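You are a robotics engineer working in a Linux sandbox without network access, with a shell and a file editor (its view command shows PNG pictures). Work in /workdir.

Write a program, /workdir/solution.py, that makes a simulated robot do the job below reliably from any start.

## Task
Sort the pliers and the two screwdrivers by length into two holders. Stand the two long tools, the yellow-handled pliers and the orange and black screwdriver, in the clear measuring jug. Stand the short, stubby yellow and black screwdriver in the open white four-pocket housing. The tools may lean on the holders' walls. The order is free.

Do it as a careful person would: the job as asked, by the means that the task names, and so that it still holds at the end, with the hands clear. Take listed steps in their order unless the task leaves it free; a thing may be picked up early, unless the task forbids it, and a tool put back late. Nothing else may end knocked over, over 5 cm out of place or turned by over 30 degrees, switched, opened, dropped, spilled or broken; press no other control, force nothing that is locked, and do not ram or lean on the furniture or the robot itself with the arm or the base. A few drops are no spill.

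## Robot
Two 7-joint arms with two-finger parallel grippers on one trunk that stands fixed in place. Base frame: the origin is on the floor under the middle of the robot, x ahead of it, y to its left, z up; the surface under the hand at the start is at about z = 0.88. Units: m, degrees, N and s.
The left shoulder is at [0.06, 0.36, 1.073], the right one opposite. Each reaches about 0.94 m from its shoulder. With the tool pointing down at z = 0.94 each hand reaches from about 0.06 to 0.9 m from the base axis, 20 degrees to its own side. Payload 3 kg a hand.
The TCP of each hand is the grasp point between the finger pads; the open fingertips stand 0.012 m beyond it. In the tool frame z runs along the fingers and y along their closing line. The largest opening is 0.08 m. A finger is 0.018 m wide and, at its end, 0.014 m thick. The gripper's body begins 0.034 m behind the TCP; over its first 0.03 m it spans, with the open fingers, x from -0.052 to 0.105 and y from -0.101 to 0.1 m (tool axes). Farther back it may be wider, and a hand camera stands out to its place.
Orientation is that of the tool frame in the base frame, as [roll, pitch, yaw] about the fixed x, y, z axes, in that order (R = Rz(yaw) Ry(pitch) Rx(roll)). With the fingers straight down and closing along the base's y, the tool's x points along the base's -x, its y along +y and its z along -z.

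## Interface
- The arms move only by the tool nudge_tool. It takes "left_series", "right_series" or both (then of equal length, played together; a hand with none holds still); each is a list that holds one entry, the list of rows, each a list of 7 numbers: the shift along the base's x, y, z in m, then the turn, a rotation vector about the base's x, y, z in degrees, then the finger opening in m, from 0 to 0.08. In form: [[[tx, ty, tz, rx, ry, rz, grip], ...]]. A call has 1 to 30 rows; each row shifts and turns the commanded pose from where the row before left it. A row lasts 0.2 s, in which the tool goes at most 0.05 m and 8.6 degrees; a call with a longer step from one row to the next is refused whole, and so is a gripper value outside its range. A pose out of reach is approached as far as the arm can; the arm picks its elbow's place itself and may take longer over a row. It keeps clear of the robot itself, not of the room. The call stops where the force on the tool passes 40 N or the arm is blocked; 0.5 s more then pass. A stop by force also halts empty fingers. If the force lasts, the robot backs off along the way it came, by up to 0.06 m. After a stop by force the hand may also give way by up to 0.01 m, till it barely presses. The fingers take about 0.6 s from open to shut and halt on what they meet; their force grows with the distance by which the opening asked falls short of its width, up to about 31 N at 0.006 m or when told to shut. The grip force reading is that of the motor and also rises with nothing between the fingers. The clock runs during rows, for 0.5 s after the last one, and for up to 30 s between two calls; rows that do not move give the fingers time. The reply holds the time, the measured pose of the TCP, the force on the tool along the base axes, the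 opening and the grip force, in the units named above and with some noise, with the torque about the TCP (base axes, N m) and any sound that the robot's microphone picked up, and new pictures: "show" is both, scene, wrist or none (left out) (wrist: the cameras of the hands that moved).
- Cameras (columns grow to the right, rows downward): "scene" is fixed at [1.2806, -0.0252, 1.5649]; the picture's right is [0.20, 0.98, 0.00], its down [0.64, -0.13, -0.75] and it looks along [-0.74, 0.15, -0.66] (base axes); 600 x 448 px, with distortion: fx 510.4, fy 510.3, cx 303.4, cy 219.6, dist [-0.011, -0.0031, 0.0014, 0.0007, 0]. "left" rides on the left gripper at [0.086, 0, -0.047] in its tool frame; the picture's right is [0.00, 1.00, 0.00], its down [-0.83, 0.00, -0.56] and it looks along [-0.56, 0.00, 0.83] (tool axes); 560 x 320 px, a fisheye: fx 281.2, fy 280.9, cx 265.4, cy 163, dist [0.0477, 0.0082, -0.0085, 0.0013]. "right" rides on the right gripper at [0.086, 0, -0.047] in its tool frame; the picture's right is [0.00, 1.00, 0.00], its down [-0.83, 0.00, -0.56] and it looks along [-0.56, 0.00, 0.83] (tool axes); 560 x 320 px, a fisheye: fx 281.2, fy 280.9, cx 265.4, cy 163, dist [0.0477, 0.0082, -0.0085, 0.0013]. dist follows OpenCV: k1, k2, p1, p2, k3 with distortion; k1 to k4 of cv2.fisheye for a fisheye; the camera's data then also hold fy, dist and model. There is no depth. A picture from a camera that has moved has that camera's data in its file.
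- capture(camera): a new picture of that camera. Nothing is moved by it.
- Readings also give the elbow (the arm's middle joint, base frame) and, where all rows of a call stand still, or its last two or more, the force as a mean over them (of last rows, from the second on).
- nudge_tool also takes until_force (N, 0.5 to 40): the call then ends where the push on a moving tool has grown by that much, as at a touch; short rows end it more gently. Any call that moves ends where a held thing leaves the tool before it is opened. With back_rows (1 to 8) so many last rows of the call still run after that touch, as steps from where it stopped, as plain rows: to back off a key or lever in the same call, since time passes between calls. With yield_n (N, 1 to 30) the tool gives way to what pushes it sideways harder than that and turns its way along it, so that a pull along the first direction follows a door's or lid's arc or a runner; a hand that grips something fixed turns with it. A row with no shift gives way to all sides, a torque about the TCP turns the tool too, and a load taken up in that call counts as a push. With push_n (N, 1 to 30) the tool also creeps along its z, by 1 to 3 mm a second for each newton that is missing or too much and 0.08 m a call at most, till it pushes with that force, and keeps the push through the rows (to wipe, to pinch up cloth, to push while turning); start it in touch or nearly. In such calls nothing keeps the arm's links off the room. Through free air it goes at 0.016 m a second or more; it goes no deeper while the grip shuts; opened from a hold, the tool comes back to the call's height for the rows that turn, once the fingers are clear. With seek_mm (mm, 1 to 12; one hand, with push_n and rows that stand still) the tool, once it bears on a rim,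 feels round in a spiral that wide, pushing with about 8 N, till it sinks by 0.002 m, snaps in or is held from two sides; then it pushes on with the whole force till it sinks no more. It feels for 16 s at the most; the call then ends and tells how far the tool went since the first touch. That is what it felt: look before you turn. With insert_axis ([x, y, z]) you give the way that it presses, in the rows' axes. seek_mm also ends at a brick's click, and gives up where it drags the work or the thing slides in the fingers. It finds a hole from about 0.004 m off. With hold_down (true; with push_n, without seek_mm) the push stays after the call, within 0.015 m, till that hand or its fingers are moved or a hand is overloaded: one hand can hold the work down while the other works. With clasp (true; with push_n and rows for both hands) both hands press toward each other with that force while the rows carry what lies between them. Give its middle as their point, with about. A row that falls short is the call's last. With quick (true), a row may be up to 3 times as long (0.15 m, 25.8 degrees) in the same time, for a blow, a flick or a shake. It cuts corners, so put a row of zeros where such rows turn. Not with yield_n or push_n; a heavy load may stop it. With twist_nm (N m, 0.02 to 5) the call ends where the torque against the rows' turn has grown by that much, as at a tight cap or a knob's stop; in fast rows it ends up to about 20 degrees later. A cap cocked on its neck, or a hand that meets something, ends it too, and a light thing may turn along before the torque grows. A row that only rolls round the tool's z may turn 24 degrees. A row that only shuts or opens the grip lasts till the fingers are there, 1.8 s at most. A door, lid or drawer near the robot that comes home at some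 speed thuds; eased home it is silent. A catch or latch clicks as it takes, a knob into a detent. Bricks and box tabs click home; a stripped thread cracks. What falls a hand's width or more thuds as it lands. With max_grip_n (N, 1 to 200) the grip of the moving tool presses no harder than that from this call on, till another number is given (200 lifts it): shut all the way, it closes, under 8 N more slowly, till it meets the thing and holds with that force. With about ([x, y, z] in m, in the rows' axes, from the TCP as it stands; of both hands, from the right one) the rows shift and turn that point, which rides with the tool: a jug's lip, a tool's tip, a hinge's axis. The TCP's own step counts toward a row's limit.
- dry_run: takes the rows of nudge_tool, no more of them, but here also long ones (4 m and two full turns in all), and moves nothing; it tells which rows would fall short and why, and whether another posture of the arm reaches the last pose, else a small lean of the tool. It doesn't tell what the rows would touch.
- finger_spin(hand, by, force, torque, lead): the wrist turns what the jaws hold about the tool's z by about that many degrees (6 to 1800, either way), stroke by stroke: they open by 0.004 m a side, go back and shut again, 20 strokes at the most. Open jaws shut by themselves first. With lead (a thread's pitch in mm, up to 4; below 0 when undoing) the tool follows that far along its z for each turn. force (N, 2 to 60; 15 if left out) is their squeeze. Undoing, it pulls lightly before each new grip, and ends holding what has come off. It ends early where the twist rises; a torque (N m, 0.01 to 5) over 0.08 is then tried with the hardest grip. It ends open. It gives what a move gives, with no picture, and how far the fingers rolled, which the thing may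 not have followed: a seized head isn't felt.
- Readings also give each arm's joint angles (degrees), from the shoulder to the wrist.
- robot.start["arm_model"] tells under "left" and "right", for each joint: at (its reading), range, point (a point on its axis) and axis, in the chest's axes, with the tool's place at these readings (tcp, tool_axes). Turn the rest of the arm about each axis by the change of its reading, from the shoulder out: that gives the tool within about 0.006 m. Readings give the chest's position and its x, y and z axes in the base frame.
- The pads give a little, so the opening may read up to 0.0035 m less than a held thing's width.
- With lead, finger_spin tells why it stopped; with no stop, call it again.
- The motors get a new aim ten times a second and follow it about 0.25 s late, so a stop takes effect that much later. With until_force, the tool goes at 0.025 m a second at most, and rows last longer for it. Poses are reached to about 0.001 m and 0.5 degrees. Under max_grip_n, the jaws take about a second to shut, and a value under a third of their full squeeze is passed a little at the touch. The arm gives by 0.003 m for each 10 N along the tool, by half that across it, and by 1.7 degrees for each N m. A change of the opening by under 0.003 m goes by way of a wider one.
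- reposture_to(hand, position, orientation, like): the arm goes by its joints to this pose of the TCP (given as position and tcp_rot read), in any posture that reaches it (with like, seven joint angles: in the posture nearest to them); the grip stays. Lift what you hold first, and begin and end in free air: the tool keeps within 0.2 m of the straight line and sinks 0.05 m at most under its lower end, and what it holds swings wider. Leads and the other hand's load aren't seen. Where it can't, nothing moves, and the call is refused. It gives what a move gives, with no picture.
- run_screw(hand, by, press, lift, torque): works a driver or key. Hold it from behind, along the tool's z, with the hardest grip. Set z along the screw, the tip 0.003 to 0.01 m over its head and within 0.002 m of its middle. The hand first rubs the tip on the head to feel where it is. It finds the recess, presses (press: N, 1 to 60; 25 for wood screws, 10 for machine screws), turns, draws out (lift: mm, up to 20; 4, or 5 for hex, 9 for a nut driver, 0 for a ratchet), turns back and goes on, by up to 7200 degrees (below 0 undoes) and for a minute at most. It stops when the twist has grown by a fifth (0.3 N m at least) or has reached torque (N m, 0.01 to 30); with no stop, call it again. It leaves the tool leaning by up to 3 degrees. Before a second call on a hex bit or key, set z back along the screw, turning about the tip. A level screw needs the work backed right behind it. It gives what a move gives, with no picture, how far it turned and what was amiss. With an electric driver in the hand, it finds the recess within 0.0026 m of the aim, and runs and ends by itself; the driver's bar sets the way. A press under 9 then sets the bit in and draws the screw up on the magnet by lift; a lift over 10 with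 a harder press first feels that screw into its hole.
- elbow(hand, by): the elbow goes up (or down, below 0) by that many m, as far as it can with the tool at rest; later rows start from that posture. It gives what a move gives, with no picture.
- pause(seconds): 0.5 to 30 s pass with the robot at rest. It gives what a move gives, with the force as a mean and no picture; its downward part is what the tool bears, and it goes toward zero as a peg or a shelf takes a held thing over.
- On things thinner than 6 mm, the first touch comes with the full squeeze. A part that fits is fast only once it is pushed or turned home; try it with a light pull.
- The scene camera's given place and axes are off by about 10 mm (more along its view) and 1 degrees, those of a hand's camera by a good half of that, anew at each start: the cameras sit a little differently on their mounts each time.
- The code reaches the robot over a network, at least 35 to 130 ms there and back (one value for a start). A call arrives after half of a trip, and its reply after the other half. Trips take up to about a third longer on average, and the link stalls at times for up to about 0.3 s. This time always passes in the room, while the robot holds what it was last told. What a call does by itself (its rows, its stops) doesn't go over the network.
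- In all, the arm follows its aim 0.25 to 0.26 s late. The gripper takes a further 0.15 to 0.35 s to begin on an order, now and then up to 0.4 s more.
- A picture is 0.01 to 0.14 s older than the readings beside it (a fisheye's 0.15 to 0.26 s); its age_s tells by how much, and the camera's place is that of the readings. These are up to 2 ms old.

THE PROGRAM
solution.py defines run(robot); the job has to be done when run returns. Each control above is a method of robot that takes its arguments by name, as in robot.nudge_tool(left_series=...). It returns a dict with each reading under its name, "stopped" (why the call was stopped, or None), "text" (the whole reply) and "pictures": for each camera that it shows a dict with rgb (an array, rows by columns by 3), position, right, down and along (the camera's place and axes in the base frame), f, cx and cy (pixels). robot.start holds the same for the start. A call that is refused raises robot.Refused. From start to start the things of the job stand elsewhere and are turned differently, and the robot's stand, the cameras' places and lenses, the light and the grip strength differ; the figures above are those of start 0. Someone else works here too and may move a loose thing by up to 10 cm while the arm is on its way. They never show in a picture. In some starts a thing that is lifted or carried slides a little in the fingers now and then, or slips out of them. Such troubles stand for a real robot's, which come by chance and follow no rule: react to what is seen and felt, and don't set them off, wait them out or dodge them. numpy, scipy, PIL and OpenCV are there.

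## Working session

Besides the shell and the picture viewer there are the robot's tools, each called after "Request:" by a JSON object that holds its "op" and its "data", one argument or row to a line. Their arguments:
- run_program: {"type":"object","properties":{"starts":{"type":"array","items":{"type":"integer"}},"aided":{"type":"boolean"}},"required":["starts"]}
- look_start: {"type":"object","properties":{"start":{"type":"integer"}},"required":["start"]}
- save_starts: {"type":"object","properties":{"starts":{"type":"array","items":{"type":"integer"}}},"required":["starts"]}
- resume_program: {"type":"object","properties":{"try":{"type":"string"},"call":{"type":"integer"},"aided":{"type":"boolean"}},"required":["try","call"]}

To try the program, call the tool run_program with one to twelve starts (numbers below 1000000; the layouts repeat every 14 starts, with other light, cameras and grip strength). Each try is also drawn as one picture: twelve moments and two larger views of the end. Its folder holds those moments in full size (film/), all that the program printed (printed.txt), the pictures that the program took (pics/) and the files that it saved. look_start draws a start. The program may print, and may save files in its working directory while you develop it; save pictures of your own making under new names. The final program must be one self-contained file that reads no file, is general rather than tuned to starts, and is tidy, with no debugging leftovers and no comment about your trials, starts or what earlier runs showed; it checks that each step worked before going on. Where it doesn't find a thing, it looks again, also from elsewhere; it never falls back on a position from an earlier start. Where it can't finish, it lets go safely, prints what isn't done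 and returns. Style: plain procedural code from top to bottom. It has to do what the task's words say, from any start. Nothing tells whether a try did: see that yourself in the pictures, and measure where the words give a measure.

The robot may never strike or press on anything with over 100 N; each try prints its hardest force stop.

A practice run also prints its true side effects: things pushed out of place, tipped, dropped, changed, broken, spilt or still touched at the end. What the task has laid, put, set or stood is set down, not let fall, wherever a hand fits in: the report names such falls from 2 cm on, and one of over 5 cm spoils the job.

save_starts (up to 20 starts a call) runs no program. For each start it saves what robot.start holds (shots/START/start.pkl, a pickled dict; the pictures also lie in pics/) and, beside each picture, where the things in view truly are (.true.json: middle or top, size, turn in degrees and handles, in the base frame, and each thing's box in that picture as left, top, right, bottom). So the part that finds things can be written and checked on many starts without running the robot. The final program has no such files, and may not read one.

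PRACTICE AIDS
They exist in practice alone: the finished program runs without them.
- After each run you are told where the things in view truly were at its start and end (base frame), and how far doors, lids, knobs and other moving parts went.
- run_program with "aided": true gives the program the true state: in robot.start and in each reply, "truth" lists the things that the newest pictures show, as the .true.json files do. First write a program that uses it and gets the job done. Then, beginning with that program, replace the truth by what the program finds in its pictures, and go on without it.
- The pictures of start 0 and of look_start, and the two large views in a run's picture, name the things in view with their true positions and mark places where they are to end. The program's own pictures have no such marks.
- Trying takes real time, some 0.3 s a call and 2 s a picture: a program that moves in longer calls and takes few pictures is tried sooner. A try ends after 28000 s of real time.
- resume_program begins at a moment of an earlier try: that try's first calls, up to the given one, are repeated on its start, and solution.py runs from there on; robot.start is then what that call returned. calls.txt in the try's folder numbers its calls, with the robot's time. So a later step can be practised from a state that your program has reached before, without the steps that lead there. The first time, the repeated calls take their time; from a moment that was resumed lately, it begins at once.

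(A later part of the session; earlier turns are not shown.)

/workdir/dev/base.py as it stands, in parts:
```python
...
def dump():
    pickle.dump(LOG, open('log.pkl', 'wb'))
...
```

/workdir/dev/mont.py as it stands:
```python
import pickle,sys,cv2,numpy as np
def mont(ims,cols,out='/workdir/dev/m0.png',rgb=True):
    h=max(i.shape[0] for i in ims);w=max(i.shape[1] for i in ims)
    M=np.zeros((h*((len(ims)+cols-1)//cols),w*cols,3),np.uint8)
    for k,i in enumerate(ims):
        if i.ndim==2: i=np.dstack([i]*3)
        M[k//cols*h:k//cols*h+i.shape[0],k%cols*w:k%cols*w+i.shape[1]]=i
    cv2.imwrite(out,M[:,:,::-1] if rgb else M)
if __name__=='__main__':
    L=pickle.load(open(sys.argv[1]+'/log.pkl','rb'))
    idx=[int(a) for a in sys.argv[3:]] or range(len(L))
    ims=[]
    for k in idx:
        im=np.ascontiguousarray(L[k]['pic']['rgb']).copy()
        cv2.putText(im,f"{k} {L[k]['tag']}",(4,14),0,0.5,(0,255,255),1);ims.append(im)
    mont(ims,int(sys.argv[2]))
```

```bash
cd /workdir; cat > src/00_head.py <<'E'
"""Stand the pliers and the long screwdriver in the jug, and the stubby screwdriver in the housing."""
import cv2
import numpy as np
from scipy import ndimage
from scipy.optimize import least_squares
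from scipy.spatial.transform import Rotation

X, Y, Z = np.eye(3)
TABLE = 0.88
BENCH = (0.34, 1.08, -0.62, 0.66)  # searched area: x from, x to, y from, y to
MOUNT = {name: np.zeros(6) for name in ("scene", "left", "right")}  # shift and turn of each camera from its given place
E
cat > src/10_camera.py <<'E'


# ---------------------------------------------------------------- geometry and pictures

def turn(axis, degrees):
    return Rotation.from_rotvec(np.radians(degrees) * np.asarray(axis, float)).as_matrix()


def unit(vectors):
    return vectors / (np.linalg.norm(vectors, axis=-1, keepdims=True) + 1e-12)


def compass(degrees):
    return np.array([np.cos(np.radians(degrees)), np.sin(np.radians(degrees)), 0.0])


def bearing(vector):
    return float(np.degrees(np.arctan2(vector[1], vector[0])))


def wrap(degrees):
    return (degrees + 180) % 360 - 180


def around(point, reach):
    return point[0] - reach, point[0] + reach, point[1] - reach, point[1] + reach


def camera_pose(view):
    """Place and axes (rows: right, down, along) of a picture's camera, with its mount corrected."""
    axes = np.array([view["right"], view["down"], view["along"]])
    mount = MOUNT[view["camera"]]
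    return view["position"] + mount[:3] @ axes, Rotation.from_rotvec(mount[3:]).as_matrix() @ axes


def project(view, points):
    """Columns and rows of points in a picture; points beside or behind the camera fall far outside."""
    place, axes = camera_pose(view)
    x, y, z = np.moveaxis(((points - place) @ axes.T).astype(np.float32), -1, 0)
    k = view["dist"].astype(np.float32)
    if view["model"] == "fisheye":
        radius = np.hypot(x, y) + 1e-9
        angle = np.minimum(np.arctan2(radius, z), 1.4)
        a2 = angle * angle
        scale = angle * (1 + a2 * (k[0] + a2 * (k[1] + a2 * (k[2] + a2 * k[3])))) / radius
        u, v = x * scale, y * scale
    else:
        depth = np.maximum(z, 0.6 * np.hypot(x, y) + 1e-9)
        x, y = x / depth, y / depth
        r2 = x * x + y * y
        scale = 1 + r2 * (k[0] + r2 * (k[1] + r2 * k[4]))
        u = x * scale + 2 * k[2] * x * y + k[3] * (r2 + 2 * x * x)
        v = y * scale + k[2] * (r2 + 2 * y * y) + 2 * k[3] * x * y
    return u * np.float32(view["f"]) + np.float32(view["cx"]), v * np.float32(view["fy"]) + np.float32(view["cy"])


def sample(image, pixels):
    return cv2.remap(image, *pixels, cv2.INTER_LINEAR)


def level_grid(area, height, step):
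    """Points of a level plane; rows run along x and columns along y."""
    x, y = np.meshgrid(np.arange(area[0], area[1], step), np.arange(area[2], area[3], step), indexing="ij")
    return np.dstack([x, y, np.full_like(x, height)])


def box_corners(low, high):
    return np.array([[x, y, z] for x in (low[0], high[0]) for y in (low[1], high[1]) for z in (low[2], high[2])])


def make_view(picture, camera, hand=None):
    """Prepare a picture: take out the colour cast and mask the fingers of the hand (place, axes, opening)."""
    view = dict(picture, camera=camera)
    view["position"], view["dist"] = np.array(picture["position"]), np.array(picture["dist"])
    rgb = picture["rgb"].astype(np.float32) + 4
    cast = np.median((rgb / rgb.mean(axis=2, keepdims=True)).reshape(-1, 3), axis=0)
    view["colour"] = rgb / cast
    view["light"] = np.log(view["colour"].mean(axis=2))
    view["clear"] = np.zeros(rgb.shape[:2], np.float32)
    view["clear"][2:-2, 2:-2] = 1
    if hand:
        place, axes, opening = hand
        pad = box_corners((-0.012, -0.002, -0.01), (0.012, 0.018, 0.014))
        knuckle = box_corners((-0.013, 0.008, -0.04), (0.013, 0.031, -0.02))
        for side in (1, -1):
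            finger = (np.vstack([pad, knuckle]) + Y * opening / 2) * (1, side, 1)
            outline = np.column_stack(project(view, place + finger @ axes.T)).astype(np.int32)
            cv2.fillConvexPoly(view["clear"], cv2.convexHull(outline), 0)
    return view


def calibrate(views):
    """Correct the cameras' mounts so that the sight lines to features seen in several pictures meet."""
    step = 0.0013
    grid = level_grid((BENCH[0], BENCH[1] + 0.15, *BENCH[2:]), TABLE + 0.03, step)
    sift, features = cv2.SIFT_create(contrastThreshold=0.02), []
    for view in views:
        pixels = project(view, grid)
        image = np.clip((sample(view["light"], pixels) - np.median(view["light"])) * 90 + 140, 0, 255).astype(np.uint8)
        mask = cv2.erode((sample(view["clear"], pixels) > 0.9).astype(np.uint8), np.ones((9, 9)))
        found = {point.pt: cv2.KeyPoint(*point.pt, point.size, 0, point.response, point.octave)
                 for point in sift.detect(image, mask) if point.size < 12}
        found, looks = sift.compute(image, list(found.values()))
        if len(found) > 10:
            spots = grid[0, 0] + step * np.array([(point.pt[1], point.pt[0], 0) for point in found])
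            place, axes = camera_pose(view)
            features.append((view, spots, unit((spots - place) @ axes.T), unit(looks)))
    pairs = []
    for index, (view_a, spots_a, rays_a, looks_a) in enumerate(features):
        for view_b, spots_b, rays_b, looks_b in features[:index]:
            if np.linalg.norm(view_a["position"] - view_b["position"]) < 0.05:
                continue
            likeness = looks_a @ looks_b.T - (np.linalg.norm(spots_a[:, None] - spots_b, axis=2) > 0.07)
            partner = likeness.argmax(axis=1)
            second, first = np.sort(likeness, axis=1)[:, -2:].T
            good = (likeness.argmax(axis=0)[partner] == np.arange(len(partner))) & (first > 0.88)
            good &= 1 - first < 0.6 * (1 - second)
            if good.sum() > 3:
                pairs.append((view_a, rays_a[good], view_b, rays_b[partner[good]]))

    def misses(mounts):
        MOUNT.update(zip(MOUNT, mounts.reshape(-1, 6)))
        result = [mounts / np.tile([0.01, 0.01, 0.01, 0.02, 0.02, 0.02], 3) * 0.2]
        for view_a, rays_a, view_b, rays_b in pairs:
            (place_a, axes_a), (place_b, axes_b) = camera_pose(view_a), camera_pose(view_b)
            a, b, base = rays_a @ axes_a, rays_b @ axes_b, place_b - place_a
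            normal_a, normal_b = np.cross(base, a), np.cross(base, b)
            spread = np.sqrt((normal_a ** 2 + normal_b ** 2).sum(axis=1))
            result.append(view_a["f"] * (normal_a * b).sum(axis=1) / spread)
        return np.concatenate(result)

    mounts = np.concatenate(list(MOUNT.values()))
    for tolerance in (4.0, 1.2, 0.4):
        mounts = least_squares(misses, mounts, loss="cauchy", f_scale=tolerance, x_scale=0.01, max_nfev=12).x
    return int((np.abs(misses(mounts)[18:]) < 0.6).sum())
E
cat > dev/lab.py <<'E'
import glob,pickle,sys,time,json
import numpy as np,cv2
sys.path.insert(0,'/workdir/dev')
from mont import mont
np.set_printoptions(precision=4,suppress=True,linewidth=170)
for f in sorted(glob.glob('/workdir/src/*.py')): exec(compile(open(f).read(),f,'exec'))
def load(run,calib=True):
    L=pickle.load(open(f'/workdir/runs/{run}/log.pkl','rb'))
    for k in MOUNT: MOUNT[k]=np.zeros(6)
    if calib:
        try: MOUNT.update(pickle.load(open(f'/workdir/dev/mount_{run}.pkl','rb')))
        except FileNotFoundError: pass
    V=[];T={}
    for e in L:
        c=e['cam'];hand=None
        if c!='scene':
            if 'state' in e:
                s=e['state'];hand=(np.array(s[c+'_position']),Rotation.from_euler('xyz',s[c+'_tcp_rot'],degrees=True).as_matrix(),s[c+'_grip_width'])
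            else: hand=(e['pic']['position']+[0.086,0,-0.047],np.diag([-1.,1,-1]),0.08)
        v=make_view(e['pic'],c,hand);v['tag']=e['tag'];v['hand']=hand;v['truth']=e['truth'];V.append(v)
        for t in e['truth'] or []:
            n=t['name']
            if n in('battery module','knurled terminal nut'): n+=str(round(t['centre'][1],1))
            T.setdefault(n,t)
    return V,T
RUNS=[f'007_start{s}' for s in range(20,32)]
E
cat > dev/t1.py <<'E'
exec(open('/workdir/dev/lab.py').read())
ims=[]
for run in RUNS:
    V,T=load(run,False);t=time.time()
    n=calibrate([v for v in V if v['tag']=='survey'])
    pickle.dump(MOUNT,open(f'/workdir/dev/mount_{run}.pkl','wb'))
    print(run,n,round(time.time()-t,1),*[np.round(np.r_[m[:3]*1000,np.degrees(m[3:])],1) for m in MOUNT.values()])
    for v in (V[3],V[9]):
        im=cv2.resize(v['rgb'],None,fx=2,fy=2);p,R,w=v['hand']
        for s in(1,-1):
            for u_,v_ in zip(*project(v,p+box_corners((-.009,s*.04,-.006),(.009,s*.054,.012))@R.T)): cv2.circle(im,(int(u_*2+.5),int(v_*2+.5)),2,(255,0,0),-1)
        ims.append(np.hstack([im[440:640,150:370],im[440:640,700:920]]))
mont(ims[:16],4)
E
python3 dev/t1.py
```

```text
007_start20 1178 4.4 [-0.2  0.4  9.6 -0.6 -0.  -0.6] [ 2.1 -0.9  5.4 -0.  -0.  -0.3] [10.7  0.7 -4.   0.  -0.2  0.3]
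007_start21 1047 4.5 [  3.5   6.4 -10.1  -0.6   0.7  -0.6] [ 2.2  2.  -2.5 -0.3  0.2 -0.5] [-1.3 13.7  3.2  0.1 -0.2  0.7]
007_start22 911 4.1 [-9.  -9.9 14.5  0.3  0.   0.6] [-2.7  0.8 13.1  0.1  0.2 -0.2] [-2.6  2.1  8.6  0.   0.  -0.4]
007_start23 1295 4.8 [-0.7  6.4 23.7  0.1  0.2 -0.8] [ 4.3 -2.1  3.6 -0.4  0.3  0.2] [-2.7  4.2 -0.3  0.3  0.1 -0.3]
007_start24 1404 4.8 [ -5.7  -5.2 -18.6  -0.6  -0.5  -0.1] [-1.4 -0.   7.8  0.3  0.3  0.4] [ 3.8  6.   2.  -0.1 -0.3 -0.5]
007_start25 1272 4.9 [ 2.6  3.7  3.   0.9 -0.6 -0.6] [-2.5  0.6 16.8 -0.2 -0.2 -0.3] [-4.8 -1.2  1.5  0.2 -1.1  0.7]
007_start26 1123 4.3 [-1.  14.6  4.5 -0.3  0.6  0.9] [ 1.5  1.2 -7.1 -0.3 -0.2 -0.2] [ 2.1  9.1 14.  -0.3  0.1  0.1]
007_start27 1048 3.9 [  6.3  -4.2 -17.4   0.5  -0.9   0.3] [ 2.6  0.1 -4.9  0.1 -0.3 -0.2] [-6.2  1.8 -2.4  0.2 -0.1 -0.7]
007_start28 1138 4.2 [ 5.6  0.8 -0.6 -0.3 -0.5  0.4] [-0.5 -2.2  7.2  0.5 -0.1 -0. ] [ 1.5  5.1  7.9 -0.1  0.3 -0.4]
007_start29 1295 4.2 [-11.   -1.4  10.5   0.   -0.5  -1.1] [ 5.4  6.  11.1  0.2  0.5  0.3] [ 1.8 -0.1 -5.2  0.2  0.   0.2]
007_start30 1175 4.3 [ 9.5  8.6 -3.3 -0.2 -0.7  1. ] [-4.9 -3.3  0.5 -0.3  0.1  0.6] [ 0.6  0.9  3.1  0.3 -0.   0.3]
007_start31 1224 4.5 [ 1.9 -4.2  1.4 -0.6  0.4  1.6] [-5.6 -2.3  4.2 -0.  -0.5 -0.2] [ 3.2  6.1  2.5 -0.2  0.   0.2]
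```

View /workdir/dev/m0.png

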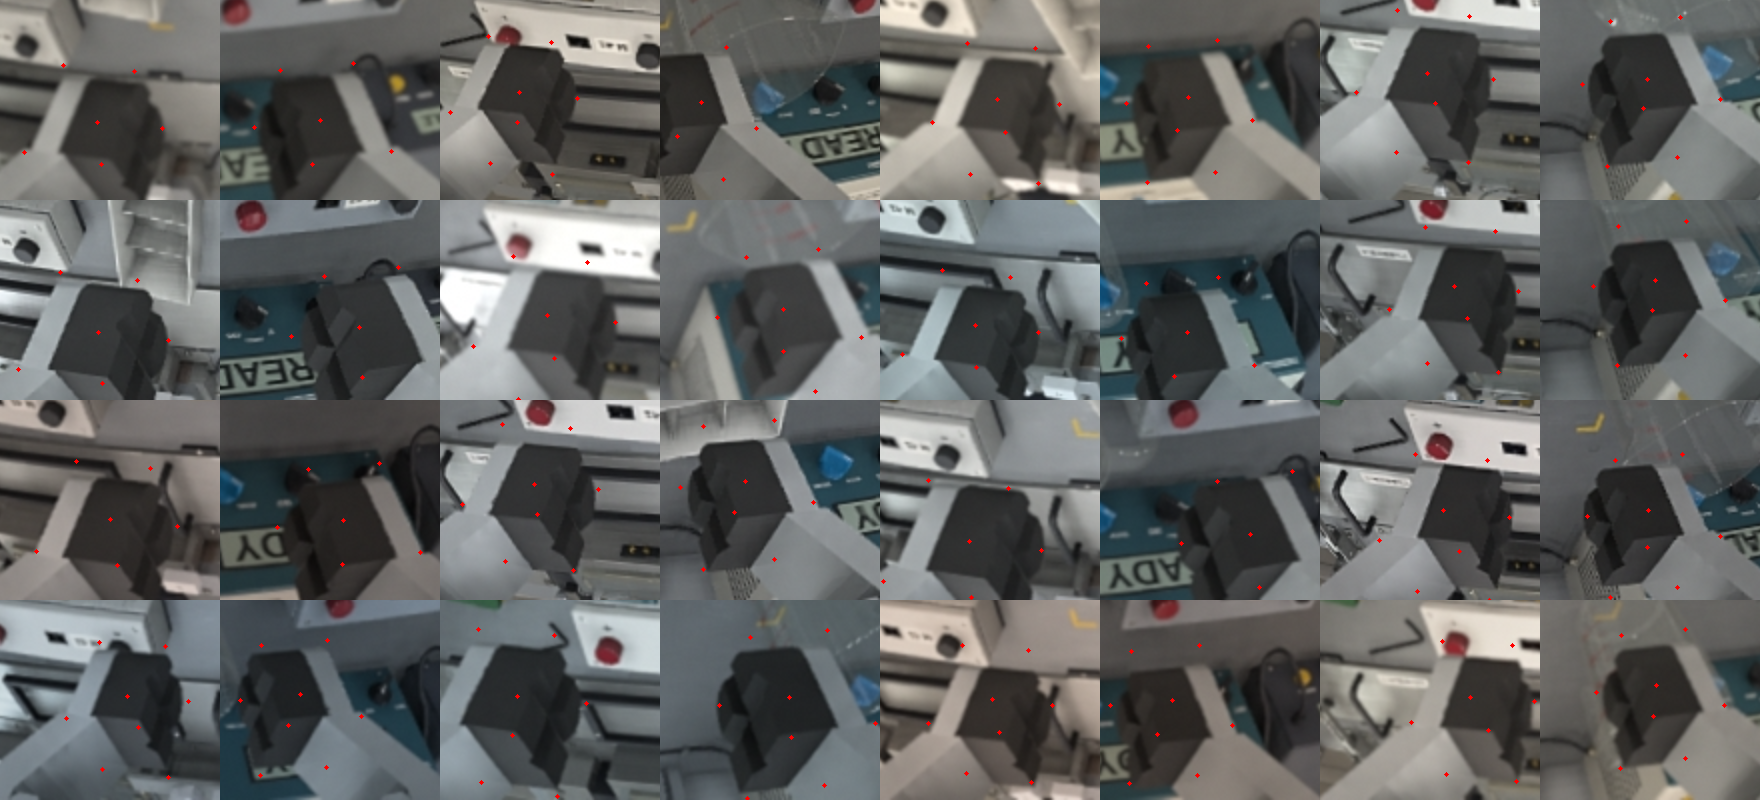

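```bash
cd /workdir; cat > dev/t2.py <<'E'
exec(open('/workdir/dev/lab.py').read())
from cam import grid as gridlines
specs=[('stubby screwdriver','centre',0.896,560,200,0.93),('cross screwdriver','centre',0.895,700,200,0.93),('pliers','centre',0.888,700,260,0.93),('housing','top',0.93,700,300,0.7),('housing','top',0.924,700,300,0.7),('jug','top',0.884,400,400,0.7),('jug','top',1.025,700,460,0.5)]
acc=[[0,0] for s in specs]
for run in RUNS:
    V,T=load(run)
    for k,(n,key,z,w,h,cosmin) in enumerate(specs):
        t=T[n];c=np.array([*t[key][:2],z]);ex=compass(t['yaw']);ey=compass(t['yaw']-90)
        G=c+((np.arange(w)-w/2)[None,:,None]*ex+(np.arange(h)-h/2)[:,None,None]*ey)/3000
        for v in V:
            if unit(camera_pose(v)[0]-c)[2]<cosmin or v['camera']=='scene': continue
            px=project(v,G);m=sample(v['clear'],px)
            if n in('jug',):
                g=sample(v['light'],px);g=np.clip(np.abs(cv2.GaussianBlur(g,(0,0),1.5)-cv2.GaussianBlur(g,(0,0),5)),0,0.02)*1e4
                im=np.dstack([g]*3);m=cv2.erode(m,np.ones((25,25)))
            else: im=sample(v['colour'],px)/np.exp(np.median(v['light']))*110
            acc[k][0]+=im*m[...,None];acc[k][1]+=m[...,None]
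ims=[]
for k,(a,m) in enumerate(acc):
    im=a/(m+1e-6)
    if specs[k][0]=='jug': im=(im-np.percentile(im,2))/(np.percentile(im,99.7)-np.percentile(im,2))*255
    ims.append(gridlines(np.clip(im,0,255).astype(np.uint8),30))
def stack(L):
    w=max(i.shape[1] for i in L);return np.vstack([np.pad(i,((0,0),(0,w-i.shape[1]),(0,0))) for i in L])
mont([stack([ims[0],ims[1],ims[2],ims[5]]),stack([ims[3],ims[4],ims[6]])],2)
E
python3 dev/t2.py
```

```text
(no output)
```

View /workdir/dev/m0.png

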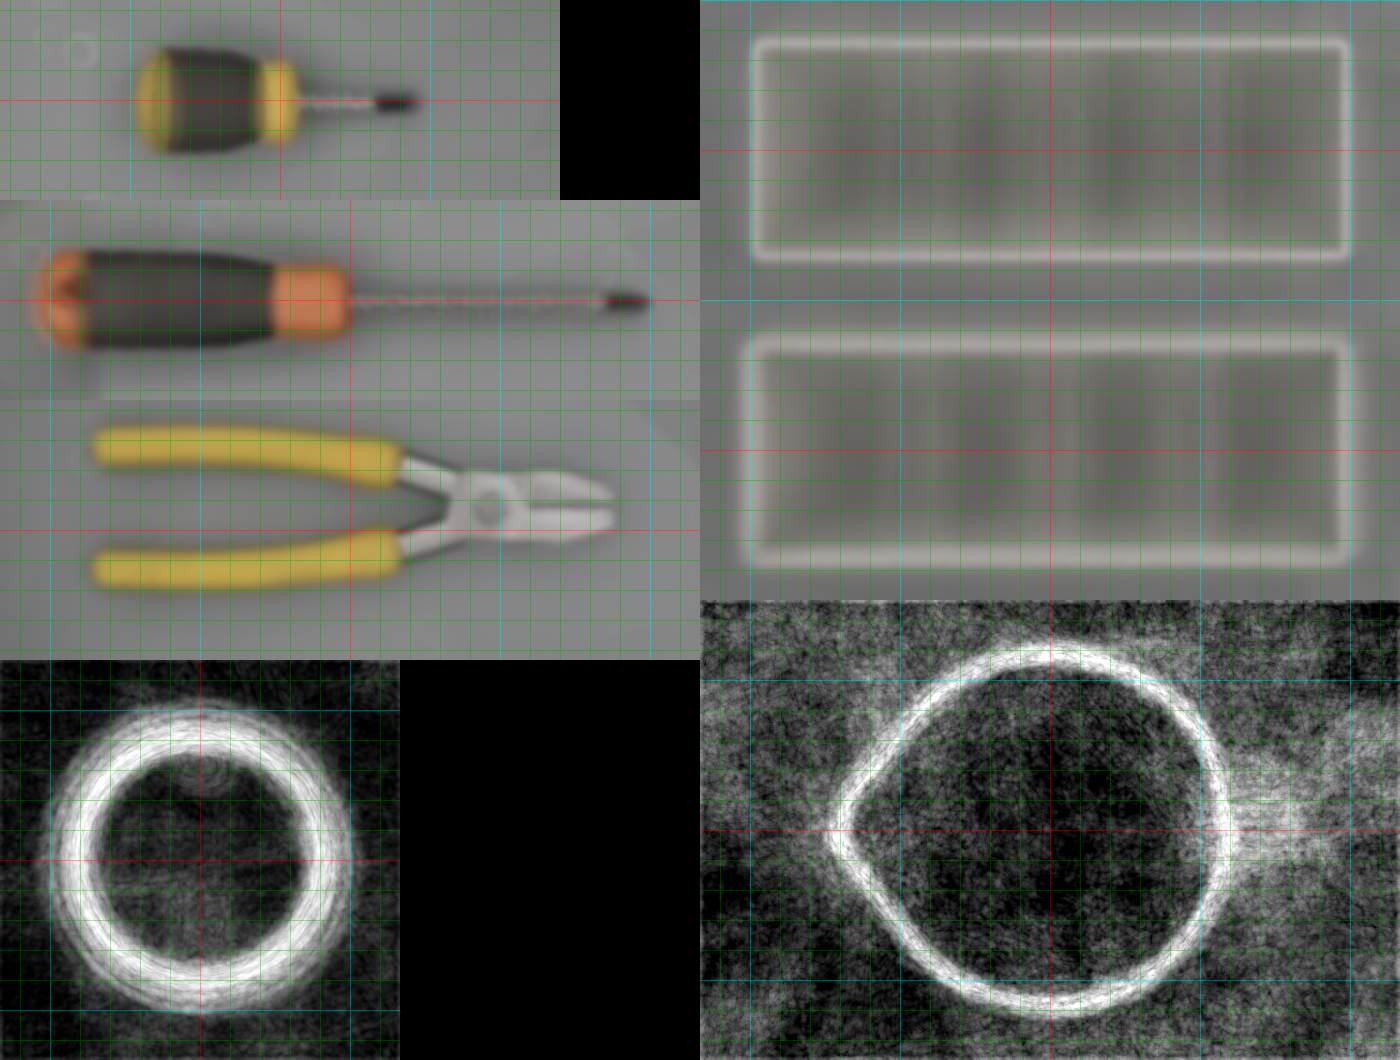

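```bash
cd /workdir; cat > dev/t3.py <<'E'
exec(open('/workdir/dev/lab.py').read())
from cam import grid as gridlines
acc={k:[0,0] for k in 'abcd'}
for run in RUNS:
    V,T=load(run)
    for k,n,zc,w,h in(('a','housing',0.91,700,260),('b','jug',0.95,700,520),('c','housing',0.91,700,260)):
        t=T[n];c=np.array([*t['top'][:2],zc]);ex=compass(t['yaw']+(90 if k=='c' else 0))
        for v in V:
            d=unit(camera_pose(v)[0]-c)
            if v['camera']=='scene': continue
            for off in ([-.02,-.01,0,.01,.02] if k=='a' else [-.07,-.025,.025,.07] if k=='c' else [0]):
                G=c+off*np.cross(Z,ex)+((np.arange(w)-w/2)[None,:,None]*ex-(np.arange(h)-h/2)[:,None,None]*Z)/3000
                px=project(v,G);m=sample(v['clear'],px)
                if k=='b':
                    if abs(d@np.cross(Z,ex))<0.35: continue
                    g=v['light'];g=np.clip(np.abs(cv2.GaussianBlur(g,(0,0),.7)-cv2.GaussianBlur(g,(0,0),2)),0,0.02)
                else:
                    if d[2]<.6: continue
                    g=v['light'];g=np.clip(cv2.GaussianBlur(g,(0,0),.7)-cv2.GaussianBlur(g,(0,0),2),-.05,.05)
                acc[k][0]+=sample(g,px)*m;acc[k][1]+=m
ims=[]
for k in 'abc':
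    im=acc[k][0]/(acc[k][1]+1e-6);im=(im-np.percentile(im,1))/(np.percentile(im,99.8)-np.percentile(im,1))*255
    ims.append(gridlines(np.dstack([np.clip(im,0,255).astype(np.uint8)]*3),30))
mont([np.vstack([ims[0],ims[2]]),ims[1]],2)
E
python3 dev/t3.py
```

```text
(no output)
```

View /workdir/dev/m0.png

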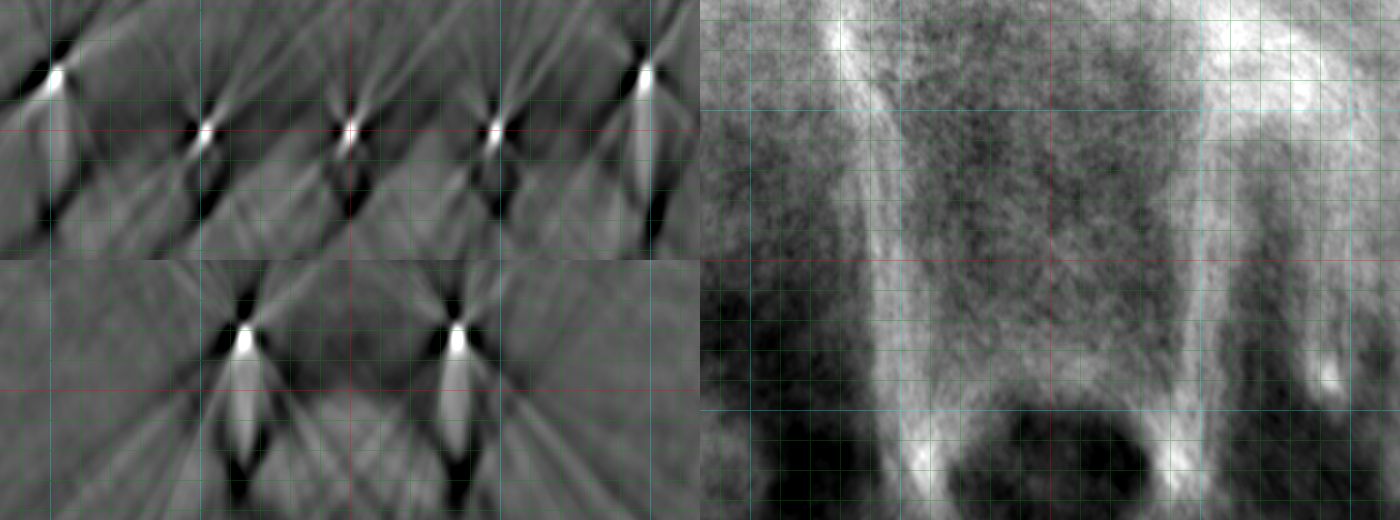

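```bash
cd /workdir
python3 - <<'E'
s=open('/workdir/src/10_camera.py').read()
s=s.replace('''    view["clear"] = np.zeros(rgb.shape[:2], np.float32)
''','''    red, green, blue = np.moveaxis(view["colour"], 2, 0)
    view["yellow"] = ramp(1 - blue / green, 0.15, 0.42) * ramp(red / green, 0.9, 1.02) * ramp(red / green, 1.5, 1.35)
    view["orange"] = ramp(1 - green / red, 0.12, 0.33) * ramp(blue / green, 0.98, 0.86)
    view["dark"] = ramp(np.median(view["light"]) - view["light"], 0.05, 0.7) * ramp(blue / red, 0.5, 0.75)
    view["clear"] = np.zeros(rgb.shape[:2], np.float32)
''').replace('''    view["colour"] = rgb / cast
    view["light"] = np.log(view["colour"].mean(axis=2))
''','''    rgb /= cast
    view["light"] = np.log(rgb.mean(axis=2))
''').replace('np.moveaxis(view["colour"], 2, 0)','np.moveaxis(rgb, 2, 0)').replace("cast = np.median((rgb / rgb.mean(axis=2, keepdims=True)).reshape(-1, 3), axis=0)","cast = np.median((rgb / rgb.mean(axis=2, keepdims=True)).reshape(-1, 3), axis=0).astype(np.float32)")
s=s.replace('''def around(''','''def ramp(values, zero, one):
    return np.clip((values - zero) / (one - zero), 0, 1)


def around(''')
open('/workdir/src/10_camera.py','w').write(s)
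E
cat >> src/00_head.py <<'E'
RANDOM = np.random.default_rng(0)

# A tool's frame has its origin at the butt, x toward the tip and z up as it lies. Its outline lists
# (distance from the butt, offset to both sides, radius); its bands tell where it is painted or dark.
TOOLS = {
    "stubby screwdriver": dict(
        holder="housing", paint="yellow", length=0.095, width=0.036, lying=0.016, end_grip=0.02, middle_grip=0.024,
        outline=[(0, 0, 0.006), (0.003, 0, 0.012), (0.01, 0, 0.0175), (0.03, 0, 0.017), (0.042, 0, 0.0135),
                 (0.053, 0, 0.0135), (0.055, 0, 0.003), (0.095, 0, 0.003)],
        painted=[(0, 0.01), (0.042, 0.054)], dark=[(0.01, 0.042), (0.08, 0.095)]),
    "pliers": dict(
        holder="jug", paint="yellow", length=0.173, width=0.055, lying=0.008, end_grip=0.022, middle_grip=0.075,
        outline=[(0, 0.0205, 0.0055), (0.045, 0.0205, 0.0065), (0.06, 0.019, 0.0068), (0.08, 0.0165, 0.007),
                 (0.101, 0.0148, 0.0075), (0.104, 0.013, 0.004), (0.12, 0.006, 0.006), (0.158, 0.006, 0.006),
                 (0.173, 0.003, 0.004)],
        painted=[(0, 0.102)], dark=[]),
    "long screwdriver": dict(
        holder="jug", paint="orange", length=0.204, width=0.034, lying=0.0155, end_grip=0.028, middle_grip=0.05,
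        outline=[(0, 0, 0.006), (0.004, 0, 0.012), (0.014, 0, 0.0165), (0.058, 0, 0.016), (0.078, 0, 0.0125),
                 (0.102, 0, 0.0125), (0.105, 0, 0.003), (0.204, 0, 0.003)],
        painted=[(0, 0.016), (0.078, 0.104)], dark=[(0.016, 0.078), (0.189, 0.204)]),
}
E
cat > src/20_find.py <<'E'


# ---------------------------------------------------------------- finding things

def optimise(score, spread, rounds=12, count=100):
    """Offsets, drawn at first with the given spread about zero, that make a batched score largest."""
    centre, spread = np.zeros(len(spread)), np.array(spread, float)
    shape, best = np.diag(spread), (-np.inf, centre)
    for _ in range(rounds):
        trials = centre + RANDOM.normal(size=(count, len(shape))) @ shape
        trials[0], trials[1] = centre, best[1]
        scores = score(trials)
        elite = trials[np.argsort(-scores)[:count // 8]]
        best = float(scores.max()), elite[0]
        centre = elite.mean(axis=0)
        shape = np.vstack([(elite - centre) / np.sqrt(len(elite)), 0.45 * shape])
    return best


def template_peaks(layers, area, step, angles, count):
    """Best (x, y, yaw) of a flat template. A layer is (field, points, weights); complex ones hold doubled directions."""
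    best, best_yaw = -np.inf, 0
    for yaw in angles:
        total = 0
        for field, points, weights in layers:
            cells = np.rint(points[:, :2] @ turn(Z, yaw)[:2, :2].T / step).astype(int)
            half = np.abs(cells).max()
            kernel = np.zeros((2 * half + 1,) * 2, complex)
            directed = np.iscomplexobj(field)
            np.add.at(kernel, tuple((cells + half).T), weights * (np.exp(2j * np.radians(yaw)) if directed else 1))
            for part in (np.real, np.imag) if directed else (np.real,):
                total = total + cv2.filter2D(part(field).astype(np.float32), -1, part(kernel).astype(np.float32),
                                             borderType=cv2.BORDER_CONSTANT)
        best_yaw, best = np.where(total > best, yaw, best_yaw), np.maximum(total, best)
    peaks = np.argwhere(best == ndimage.maximum_filter(best, int(0.04 / step)))
    peaks = peaks[np.argsort(-best[tuple(peaks.T)])[:count]]
    return [(area[0] + row * step, area[2] + column * step, float(best_yaw[row, column])) for row, column in peaks]


def tool_stations(tool, step):
    """Centres and radii of cross-sections along a tool, in its own frame."""
    along, offset, radius = np.array(tool["outline"]).T
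    s = np.arange(step / 2, tool["length"], step)
    sides = (1, -1) if offset.any() else (1,)
    centres = np.vstack([np.column_stack([s, side * np.interp(s, along, offset), 0 * s]) for side in sides])
    return centres, np.tile(np.interp(s, along, radius), len(sides))


def tool_probes(tool):
    """Points on and just beside a tool: centre, step across and toward the eye, and weights for paint and darkness."""
    centres, radii = tool_stations(tool, 0.002 if tool["dark"] else 0.004)
    painted, dark = (np.any([(centres[:, 0] > a) & (centres[:, 0] < b) for a, b in bands + [(0, 0)]], axis=0)
                     for bands in (tool["painted"], tool["dark"]))
    bordering = np.convolve(painted, np.ones(5), "same") > 0
    probes = []
    for centre, radius, is_painted, is_dark, borders in zip(centres, radii, painted, dark, bordering):
        if not (borders or is_dark):
            continue
        for share in (-0.72, 0, 0.72):
            probes.append([*centre, share * radius, np.sqrt(1 - share ** 2) * radius,
                           1 if is_painted else -0.6 * borders, is_dark])
        for side in (-1, 1):
            probes.append([*centre, side * (radius + 0.003), 0, -0.75 * is_painted, -0.75 * is_dark])
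        if centre[0] == centres[0, 0]:
            probes += [[*(centre - X * back), across, 0, -0.6, 0] for back in (0.003, 0.005) for across in (-0.003, 0, 0.003)]
    probes = np.array(probes)
    probes[:, 5:] /= np.maximum(np.maximum(probes[:, 5:], 0).sum(axis=0), 1)
    return probes


def tool_match(views, name, butts, frames):
    """How well each pose of a tool explains the pictures: about 0.8 where it is, about 0 elsewhere."""
    tool = TOOLS[name]
    probes = tool_probes(tool)
    centres = butts[:, None] + probes[:, :3] @ frames.transpose(0, 2, 1)
    axis, total, seen = frames[:, :, 0], 0, 0
    for view in views:
        across = unit(np.cross(axis, camera_pose(view)[0] - butts))
        toward = np.cross(across, axis)
        pixels = project(view, centres + probes[:, 3:4] * across[:, None] + probes[:, 4:5] * toward[:, None])
        clear = sample(view["clear"], pixels)
        paint, dark = (sample(view[tool["paint"]], pixels) * clear) @ probes[:, 5], (sample(view["dark"], pixels) * clear) @ probes[:, 6]
        total = total + (paint * (0.7 + 0.5 * np.clip(dark, 0, 0.7)) if tool["dark"] else paint)
        seen = seen + clear @ np.maximum(probes[:, 5], 0)
    return total / np.maximum(seen, 0.6)


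def best_views(views, point, count):
    """The views that show a point nearest, leaving out those that do not show it."""
    showing = [view for view in views if sample(view["clear"], project(view, point[None, None]))[0, 0] > 0.5]
    return sorted(showing, key=lambda view: np.linalg.norm(view["position"] - point) / view["f"])[:count] or views[:1]


def fit_tool(views, name, pose, shifts, turns, pivot, basis=np.eye(3), rounds=12):
    """Refine a tool's pose (butt, frame) by shifts along and turns about the basis' axes through a pivot."""
    def moved(offsets):
        turned = Rotation.from_rotvec(offsets[:, 3:] @ basis.T, degrees=True).as_matrix()
        return pivot + offsets[:, :3] @ basis.T + turned @ (pose[0] - pivot), turned @ pose[1]

    score, offset = optimise(lambda offsets: tool_match(views, name, *moved(offsets)), [*shifts, *turns], rounds)
    butts, frames = moved(offset[None])
    return score, (butts[0], frames[0])


def find_lying_tool(views, name, area, raised=0.0):
    """Score and pose of a tool that lies on the bench, or on something about so much higher."""
    tool, step = TOOLS[name], 0.003
    height = TABLE + tool["lying"] + raised
    grid, paint, seen = level_grid(area, height + 0.005, step), 0, 0
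    for view in views:
        pixels = project(view, grid)
        clear = sample(view["clear"], pixels)
        paint, seen = paint + sample(view[tool["paint"]], pixels) * clear, seen + clear
    probes = tool_probes(tool)
    middle = tool["painted"][-1][1] / 2
    layer = paint / np.maximum(seen, 1), probes[:, :3] + probes[:, 3:4] * Y - middle * X, probes[:, 5]
    fits = []
    for x, y, yaw in template_peaks([layer], area, step, range(0, 360, 10), 3):
        pivot = np.array([x, y, height])
        near = best_views(views, pivot, 5)
        for guess in (yaw, yaw + 180):
            pose = pivot - middle * compass(guess), turn(Z, guess)
            fits.append((*fit_tool(near, name, pose, (0.004, 0.004, raised and 0.012), (0, raised and 12, 6), pivot, pose[1], 3), near))
    _, pose, near = max(fits, key=lambda fit: fit[0])
    return fit_tool(near, name, pose, (0.003, 0.002, raised and 0.008), (0, raised and 8, 3), pose[0] + middle * pose[1][:, 0], pose[1])


def edge_field(views, area, height, step, kind):
    """Mean over the views of the edges in a level plane, as complex directions.

    "line": any edge, by its doubled angle; "ridge": bright lines, likewise; "step": edges with their sign.
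    """
    grid, total, seen = level_grid(area, height, step), 0, 0
    for view in views:
        pixels = project(view, grid)
        clear = cv2.erode(np.floor(sample(view["clear"], pixels) + 0.01), np.ones((7, 7)))
        light = cv2.GaussianBlur(sample(view["light"], pixels), (0, 0), max(0.0012 / step, 0.6))
        gx, gy = np.gradient(light * np.float32(0.002 / step))
        if kind == "ridge":
            (gxx, gxy), gyy = np.gradient(gx), np.gradient(gy, axis=1)
            field, floor = (gyy - gxx - 2j * gxy) * np.float32(0.002 / step), 0.03
        elif kind == "line":
            field, floor = (gx + 1j * gy) ** 2, 0.012 ** 2
        else:
            field, floor = gx + 1j * gy, 0.04
        total, seen = total + clear * field / (np.abs(field) + floor), seen + clear
    return total / (seen + 1)


def holder_outlines(name):
    """A holder's level edges in its own frame: (height, kind of edge, points, directions across the edge)."""
    def straight(start, end):
        points = np.linspace(start, end, int(np.linalg.norm(np.subtract(end, start)) / 0.003))
        return np.column_stack([points, np.full(len(points), bearing(np.subtract(end, start)) + 90)])

    def ring(radius):
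        angle = np.linspace(-np.pi, np.pi, 90, endpoint=False)
        points = radius(angle) * np.exp(1j * angle)
        across = np.angle(np.roll(points, -1) - np.roll(points, 1), deg=True) + 90
        return np.column_stack([points.real, points.imag, across])

    if name == "housing":
        a, b = 0.0985, 0.0355
        rim = [straight((-a, s * b), (a, s * b)) for s in (1, -1)] + [straight((s * a, -b), (s * a, b)) for s in (1, -1)]
        dividers = [straight((x, -0.025), (x, 0.025)) for x in (-0.0485, 0, 0.0485)]
        return [(TABLE + 0.049, "ridge", np.vstack(rim)), (TABLE + 0.03, "ridge", np.vstack(dividers))]
    rim = ring(lambda angle: 0.0585 + 0.0115 * ramp(np.abs(angle), 2.3, np.pi) ** 2)
    handle = [straight((0.064, side), (0.09, side)) for side in (0.009, -0.009)]
    base = [ring(lambda angle, r=r: r)[::2] for r in (0.038, 0.041, 0.046)]
    return [(TABLE + 0.144, "line", np.vstack([rim, *handle])), (TABLE + 0.003, "line", np.vstack(base))]


def fit_holder(views, name, guess, reach=0.004):
    """Score and (x, y, yaw) of a holder close to a guess."""
    area, step, layers = around(guess, 0.13), 0.001, []
    for height, kind, edges in holder_outlines(name):
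        field = edge_field(views, area, height, step, kind)
        layers.append((cv2.GaussianBlur(np.dstack([field.real, field.imag]).astype(np.float32), (0, 0), 1.0), edges))

    def score(offsets):
        x, y, yaw = (offsets + guess).T[:, :, None]
        parts = []
        for field, edges in layers:
            points = (edges[:, 0] + 1j * edges[:, 1]) * np.exp(1j * np.radians(yaw)) + (x - area[0]) + 1j * (y - area[2])
            found = sample(field, (np.float32(points.imag / step), np.float32(points.real / step)))
            doubled = 2 * np.radians(edges[:, 2] + yaw)
            parts.append((found[..., 0] * np.cos(doubled) + found[..., 1] * np.sin(doubled)).mean(axis=1))
        return np.mean(parts, axis=0)

    value, offset = optimise(score, (reach, reach, 4 if name == "housing" else 0), 8)
    if name == "jug":
        turns = offset + np.arange(0, 360, 5)[:, None] * Z
        guess = guess + turns[score(turns).argmax()]
        value, offset = optimise(score, (0.001, 0.001, 4), 6)
    return value, guess + offset


def find_holder(views, name, area):
    """Score and (x, y, yaw) of the housing or the jug; the jug's yaw points to its handle."""
    step, layers = 0.0025, []
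    for height, kind, edges in holder_outlines(name):
        field = edge_field(views, area, height, step, kind)
        layers.append((ndimage.gaussian_filter(field, 0.6), edges, np.exp(2j * np.radians(edges[:, 2])) / len(edges)))
    angles = range(0, 180, 4) if name == "housing" else range(0, 360, 45)
    fits = [fit_holder(best_views(views, np.array([x, y, TABLE + 0.03]), 8), name, np.array([x, y, yaw]))
            for x, y, yaw in template_peaks(layers, area, step, angles, 3)]
    return sorted(fits, key=lambda fit: -fit[0])
E
cat > dev/t4.py <<'E'
exec(open('/workdir/dev/lab.py').read())
for run in RUNS:
    V,T=load(run);V=[v for v in V if v['tag']=='survey'];out=[run[-2:]];t0=time.time()
    if 't' in sys.argv[1]:
      for n,tn in(('stubby screwdriver',)*2,('pliers',)*2,('long screwdriver','cross screwdriver')):
        s,(b,F)=find_lying_tool(V,n,BENCH);t=T[tn]
        e=turn(Z,t['yaw']).T@(b+F[:,0]*TOOLS[n]['length']/2-t['centre'])*1000
        out.append(f"{n[:3]} {s:.2f} {e[0]:5.1f} {e[1]:5.1f} {wrap(bearing(F[:,0])-t['yaw']):5.1f} |")
    if 'h' in sys.argv[1]:
      for n in('housing','jug'):
        f=find_holder(V,n,BENCH);s,p=f[0];t=T[n];e=(p[:2]-t['top'][:2])*1000;a=wrap(p[2]-t['yaw']) if n=='jug' else wrap(2*(p[2]-t['yaw']))/2
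        out.append(f"{n[:3]} {s:.2f} ({f[1][0]:.2f}) {e[0]:5.1f} {e[1]:5.1f} {a:6.1f} |")
    print(*out,round(time.time()-t0,1))
E
python3 dev/t4.py th
```

```text
20 stu 0.53   0.4  -0.4  -0.6 | pli 0.90   2.6   7.4  -0.2 | lon 0.72  -1.2  -0.2  -0.8 | hou 0.51 (0.35)  -0.8   0.7   -0.2 | jug 0.40 (0.19)   1.1   0.9    2.9 | 2.8
21 stu 0.52   0.5  -1.1  -2.5 | pli 0.94   1.7   8.2   0.1 | lon 0.74  -1.0  -0.6  -0.2 | hou 0.56 (0.40)  -0.1   0.3   -0.4 | jug 0.40 (0.24)   1.6   0.7   -3.9 | 2.8
22 stu 0.66  -0.2  -1.2  -0.4 | pli 0.91   1.0   6.5   0.6 | lon 0.77  -1.8  -0.7  -1.1 | hou 0.51 (0.36)  -0.3   1.0   -0.0 | jug 0.38 (0.19)   1.2  -0.1    0.8 | 2.8
23 stu 0.55   0.6  -0.9   0.6 | pli 0.96   1.0   6.6   0.4 | lon 0.68  -0.9  -1.2   0.7 | hou 0.51 (0.34)  -0.1  -0.1    0.1 | jug 0.39 (0.22)   1.8   0.6    8.0 | 2.8
24 stu 0.57  -0.4   0.5   2.8 | pli 0.95   0.7   7.6  -0.1 | lon 0.75  -1.2   1.0   0.7 | hou 0.52 (0.37)   0.1   0.6    0.5 | jug 0.40 (0.24)  -1.2  -0.4   -5.1 | 2.9
25 stu 0.55   1.1  -1.1   1.1 | pli 0.87   2.7   7.7  -0.0 | lon 0.69  -1.5  -2.2  -1.7 | hou 0.34 (0.23)  -0.4  -0.0    0.1 | jug 0.41 (0.22)  -0.0  -0.7    3.9 | 2.9
26 stu 0.62   0.6  -1.6  -3.4 | pli 0.92   2.2   8.7  -0.0 | lon 0.72  -0.9   1.5   0.5 | hou 0.53 (0.36)  -0.4  -0.6    0.4 | jug 0.39 (0.21)   0.1   0.3   -4.1 | 2.9
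27 stu 0.59  -2.0   0.5  -1.3 | pli 0.94   1.3   8.4  -0.4 | lon 0.73  -0.6  -1.3  -0.7 | hou 0.51 (0.33)  -1.0   0.5    0.0 | jug 0.34 (0.20)   2.1   1.5   -6.6 | 2.9
28 stu 0.55   1.1  -1.1  -4.4 | pli 0.94   2.1   7.5   0.1 | lon 0.71  -1.5   2.1   1.0 | hou 0.56 (0.41)  -0.5   0.0   -0.2 | jug 0.38 (0.15)   1.0   1.3   -6.7 | 2.8
29 stu 0.53   1.5  -2.0  -2.9 | pli 0.92   1.7   7.8   0.5 | lon 0.71  -1.4  -1.6  -0.8 | hou 0.49 (0.34)  -0.3  -0.5   -0.1 | jug 0.43 (0.19)   0.7  -0.5    2.0 | 2.7
30 stu 0.55  -0.3  -1.3  -6.3 | pli 0.92   1.3   6.6  -0.2 | lon 0.71  -0.6   0.6   0.0 | hou 0.46 (0.34)  -1.3   1.0    0.3 | jug 0.38 (0.17)  -1.5   2.0    5.1 | 2.8
31 stu 0.49  -2.1  -1.1  -3.1 | pli 0.91   2.2   8.1   0.2 | lon 0.70  -2.3  -3.0  -2.0 | hou 0.55 (0.36)  -0.8  -0.5    0.2 | jug 0.35 (0.18)   1.0   1.3    0.0 | 2.8
```

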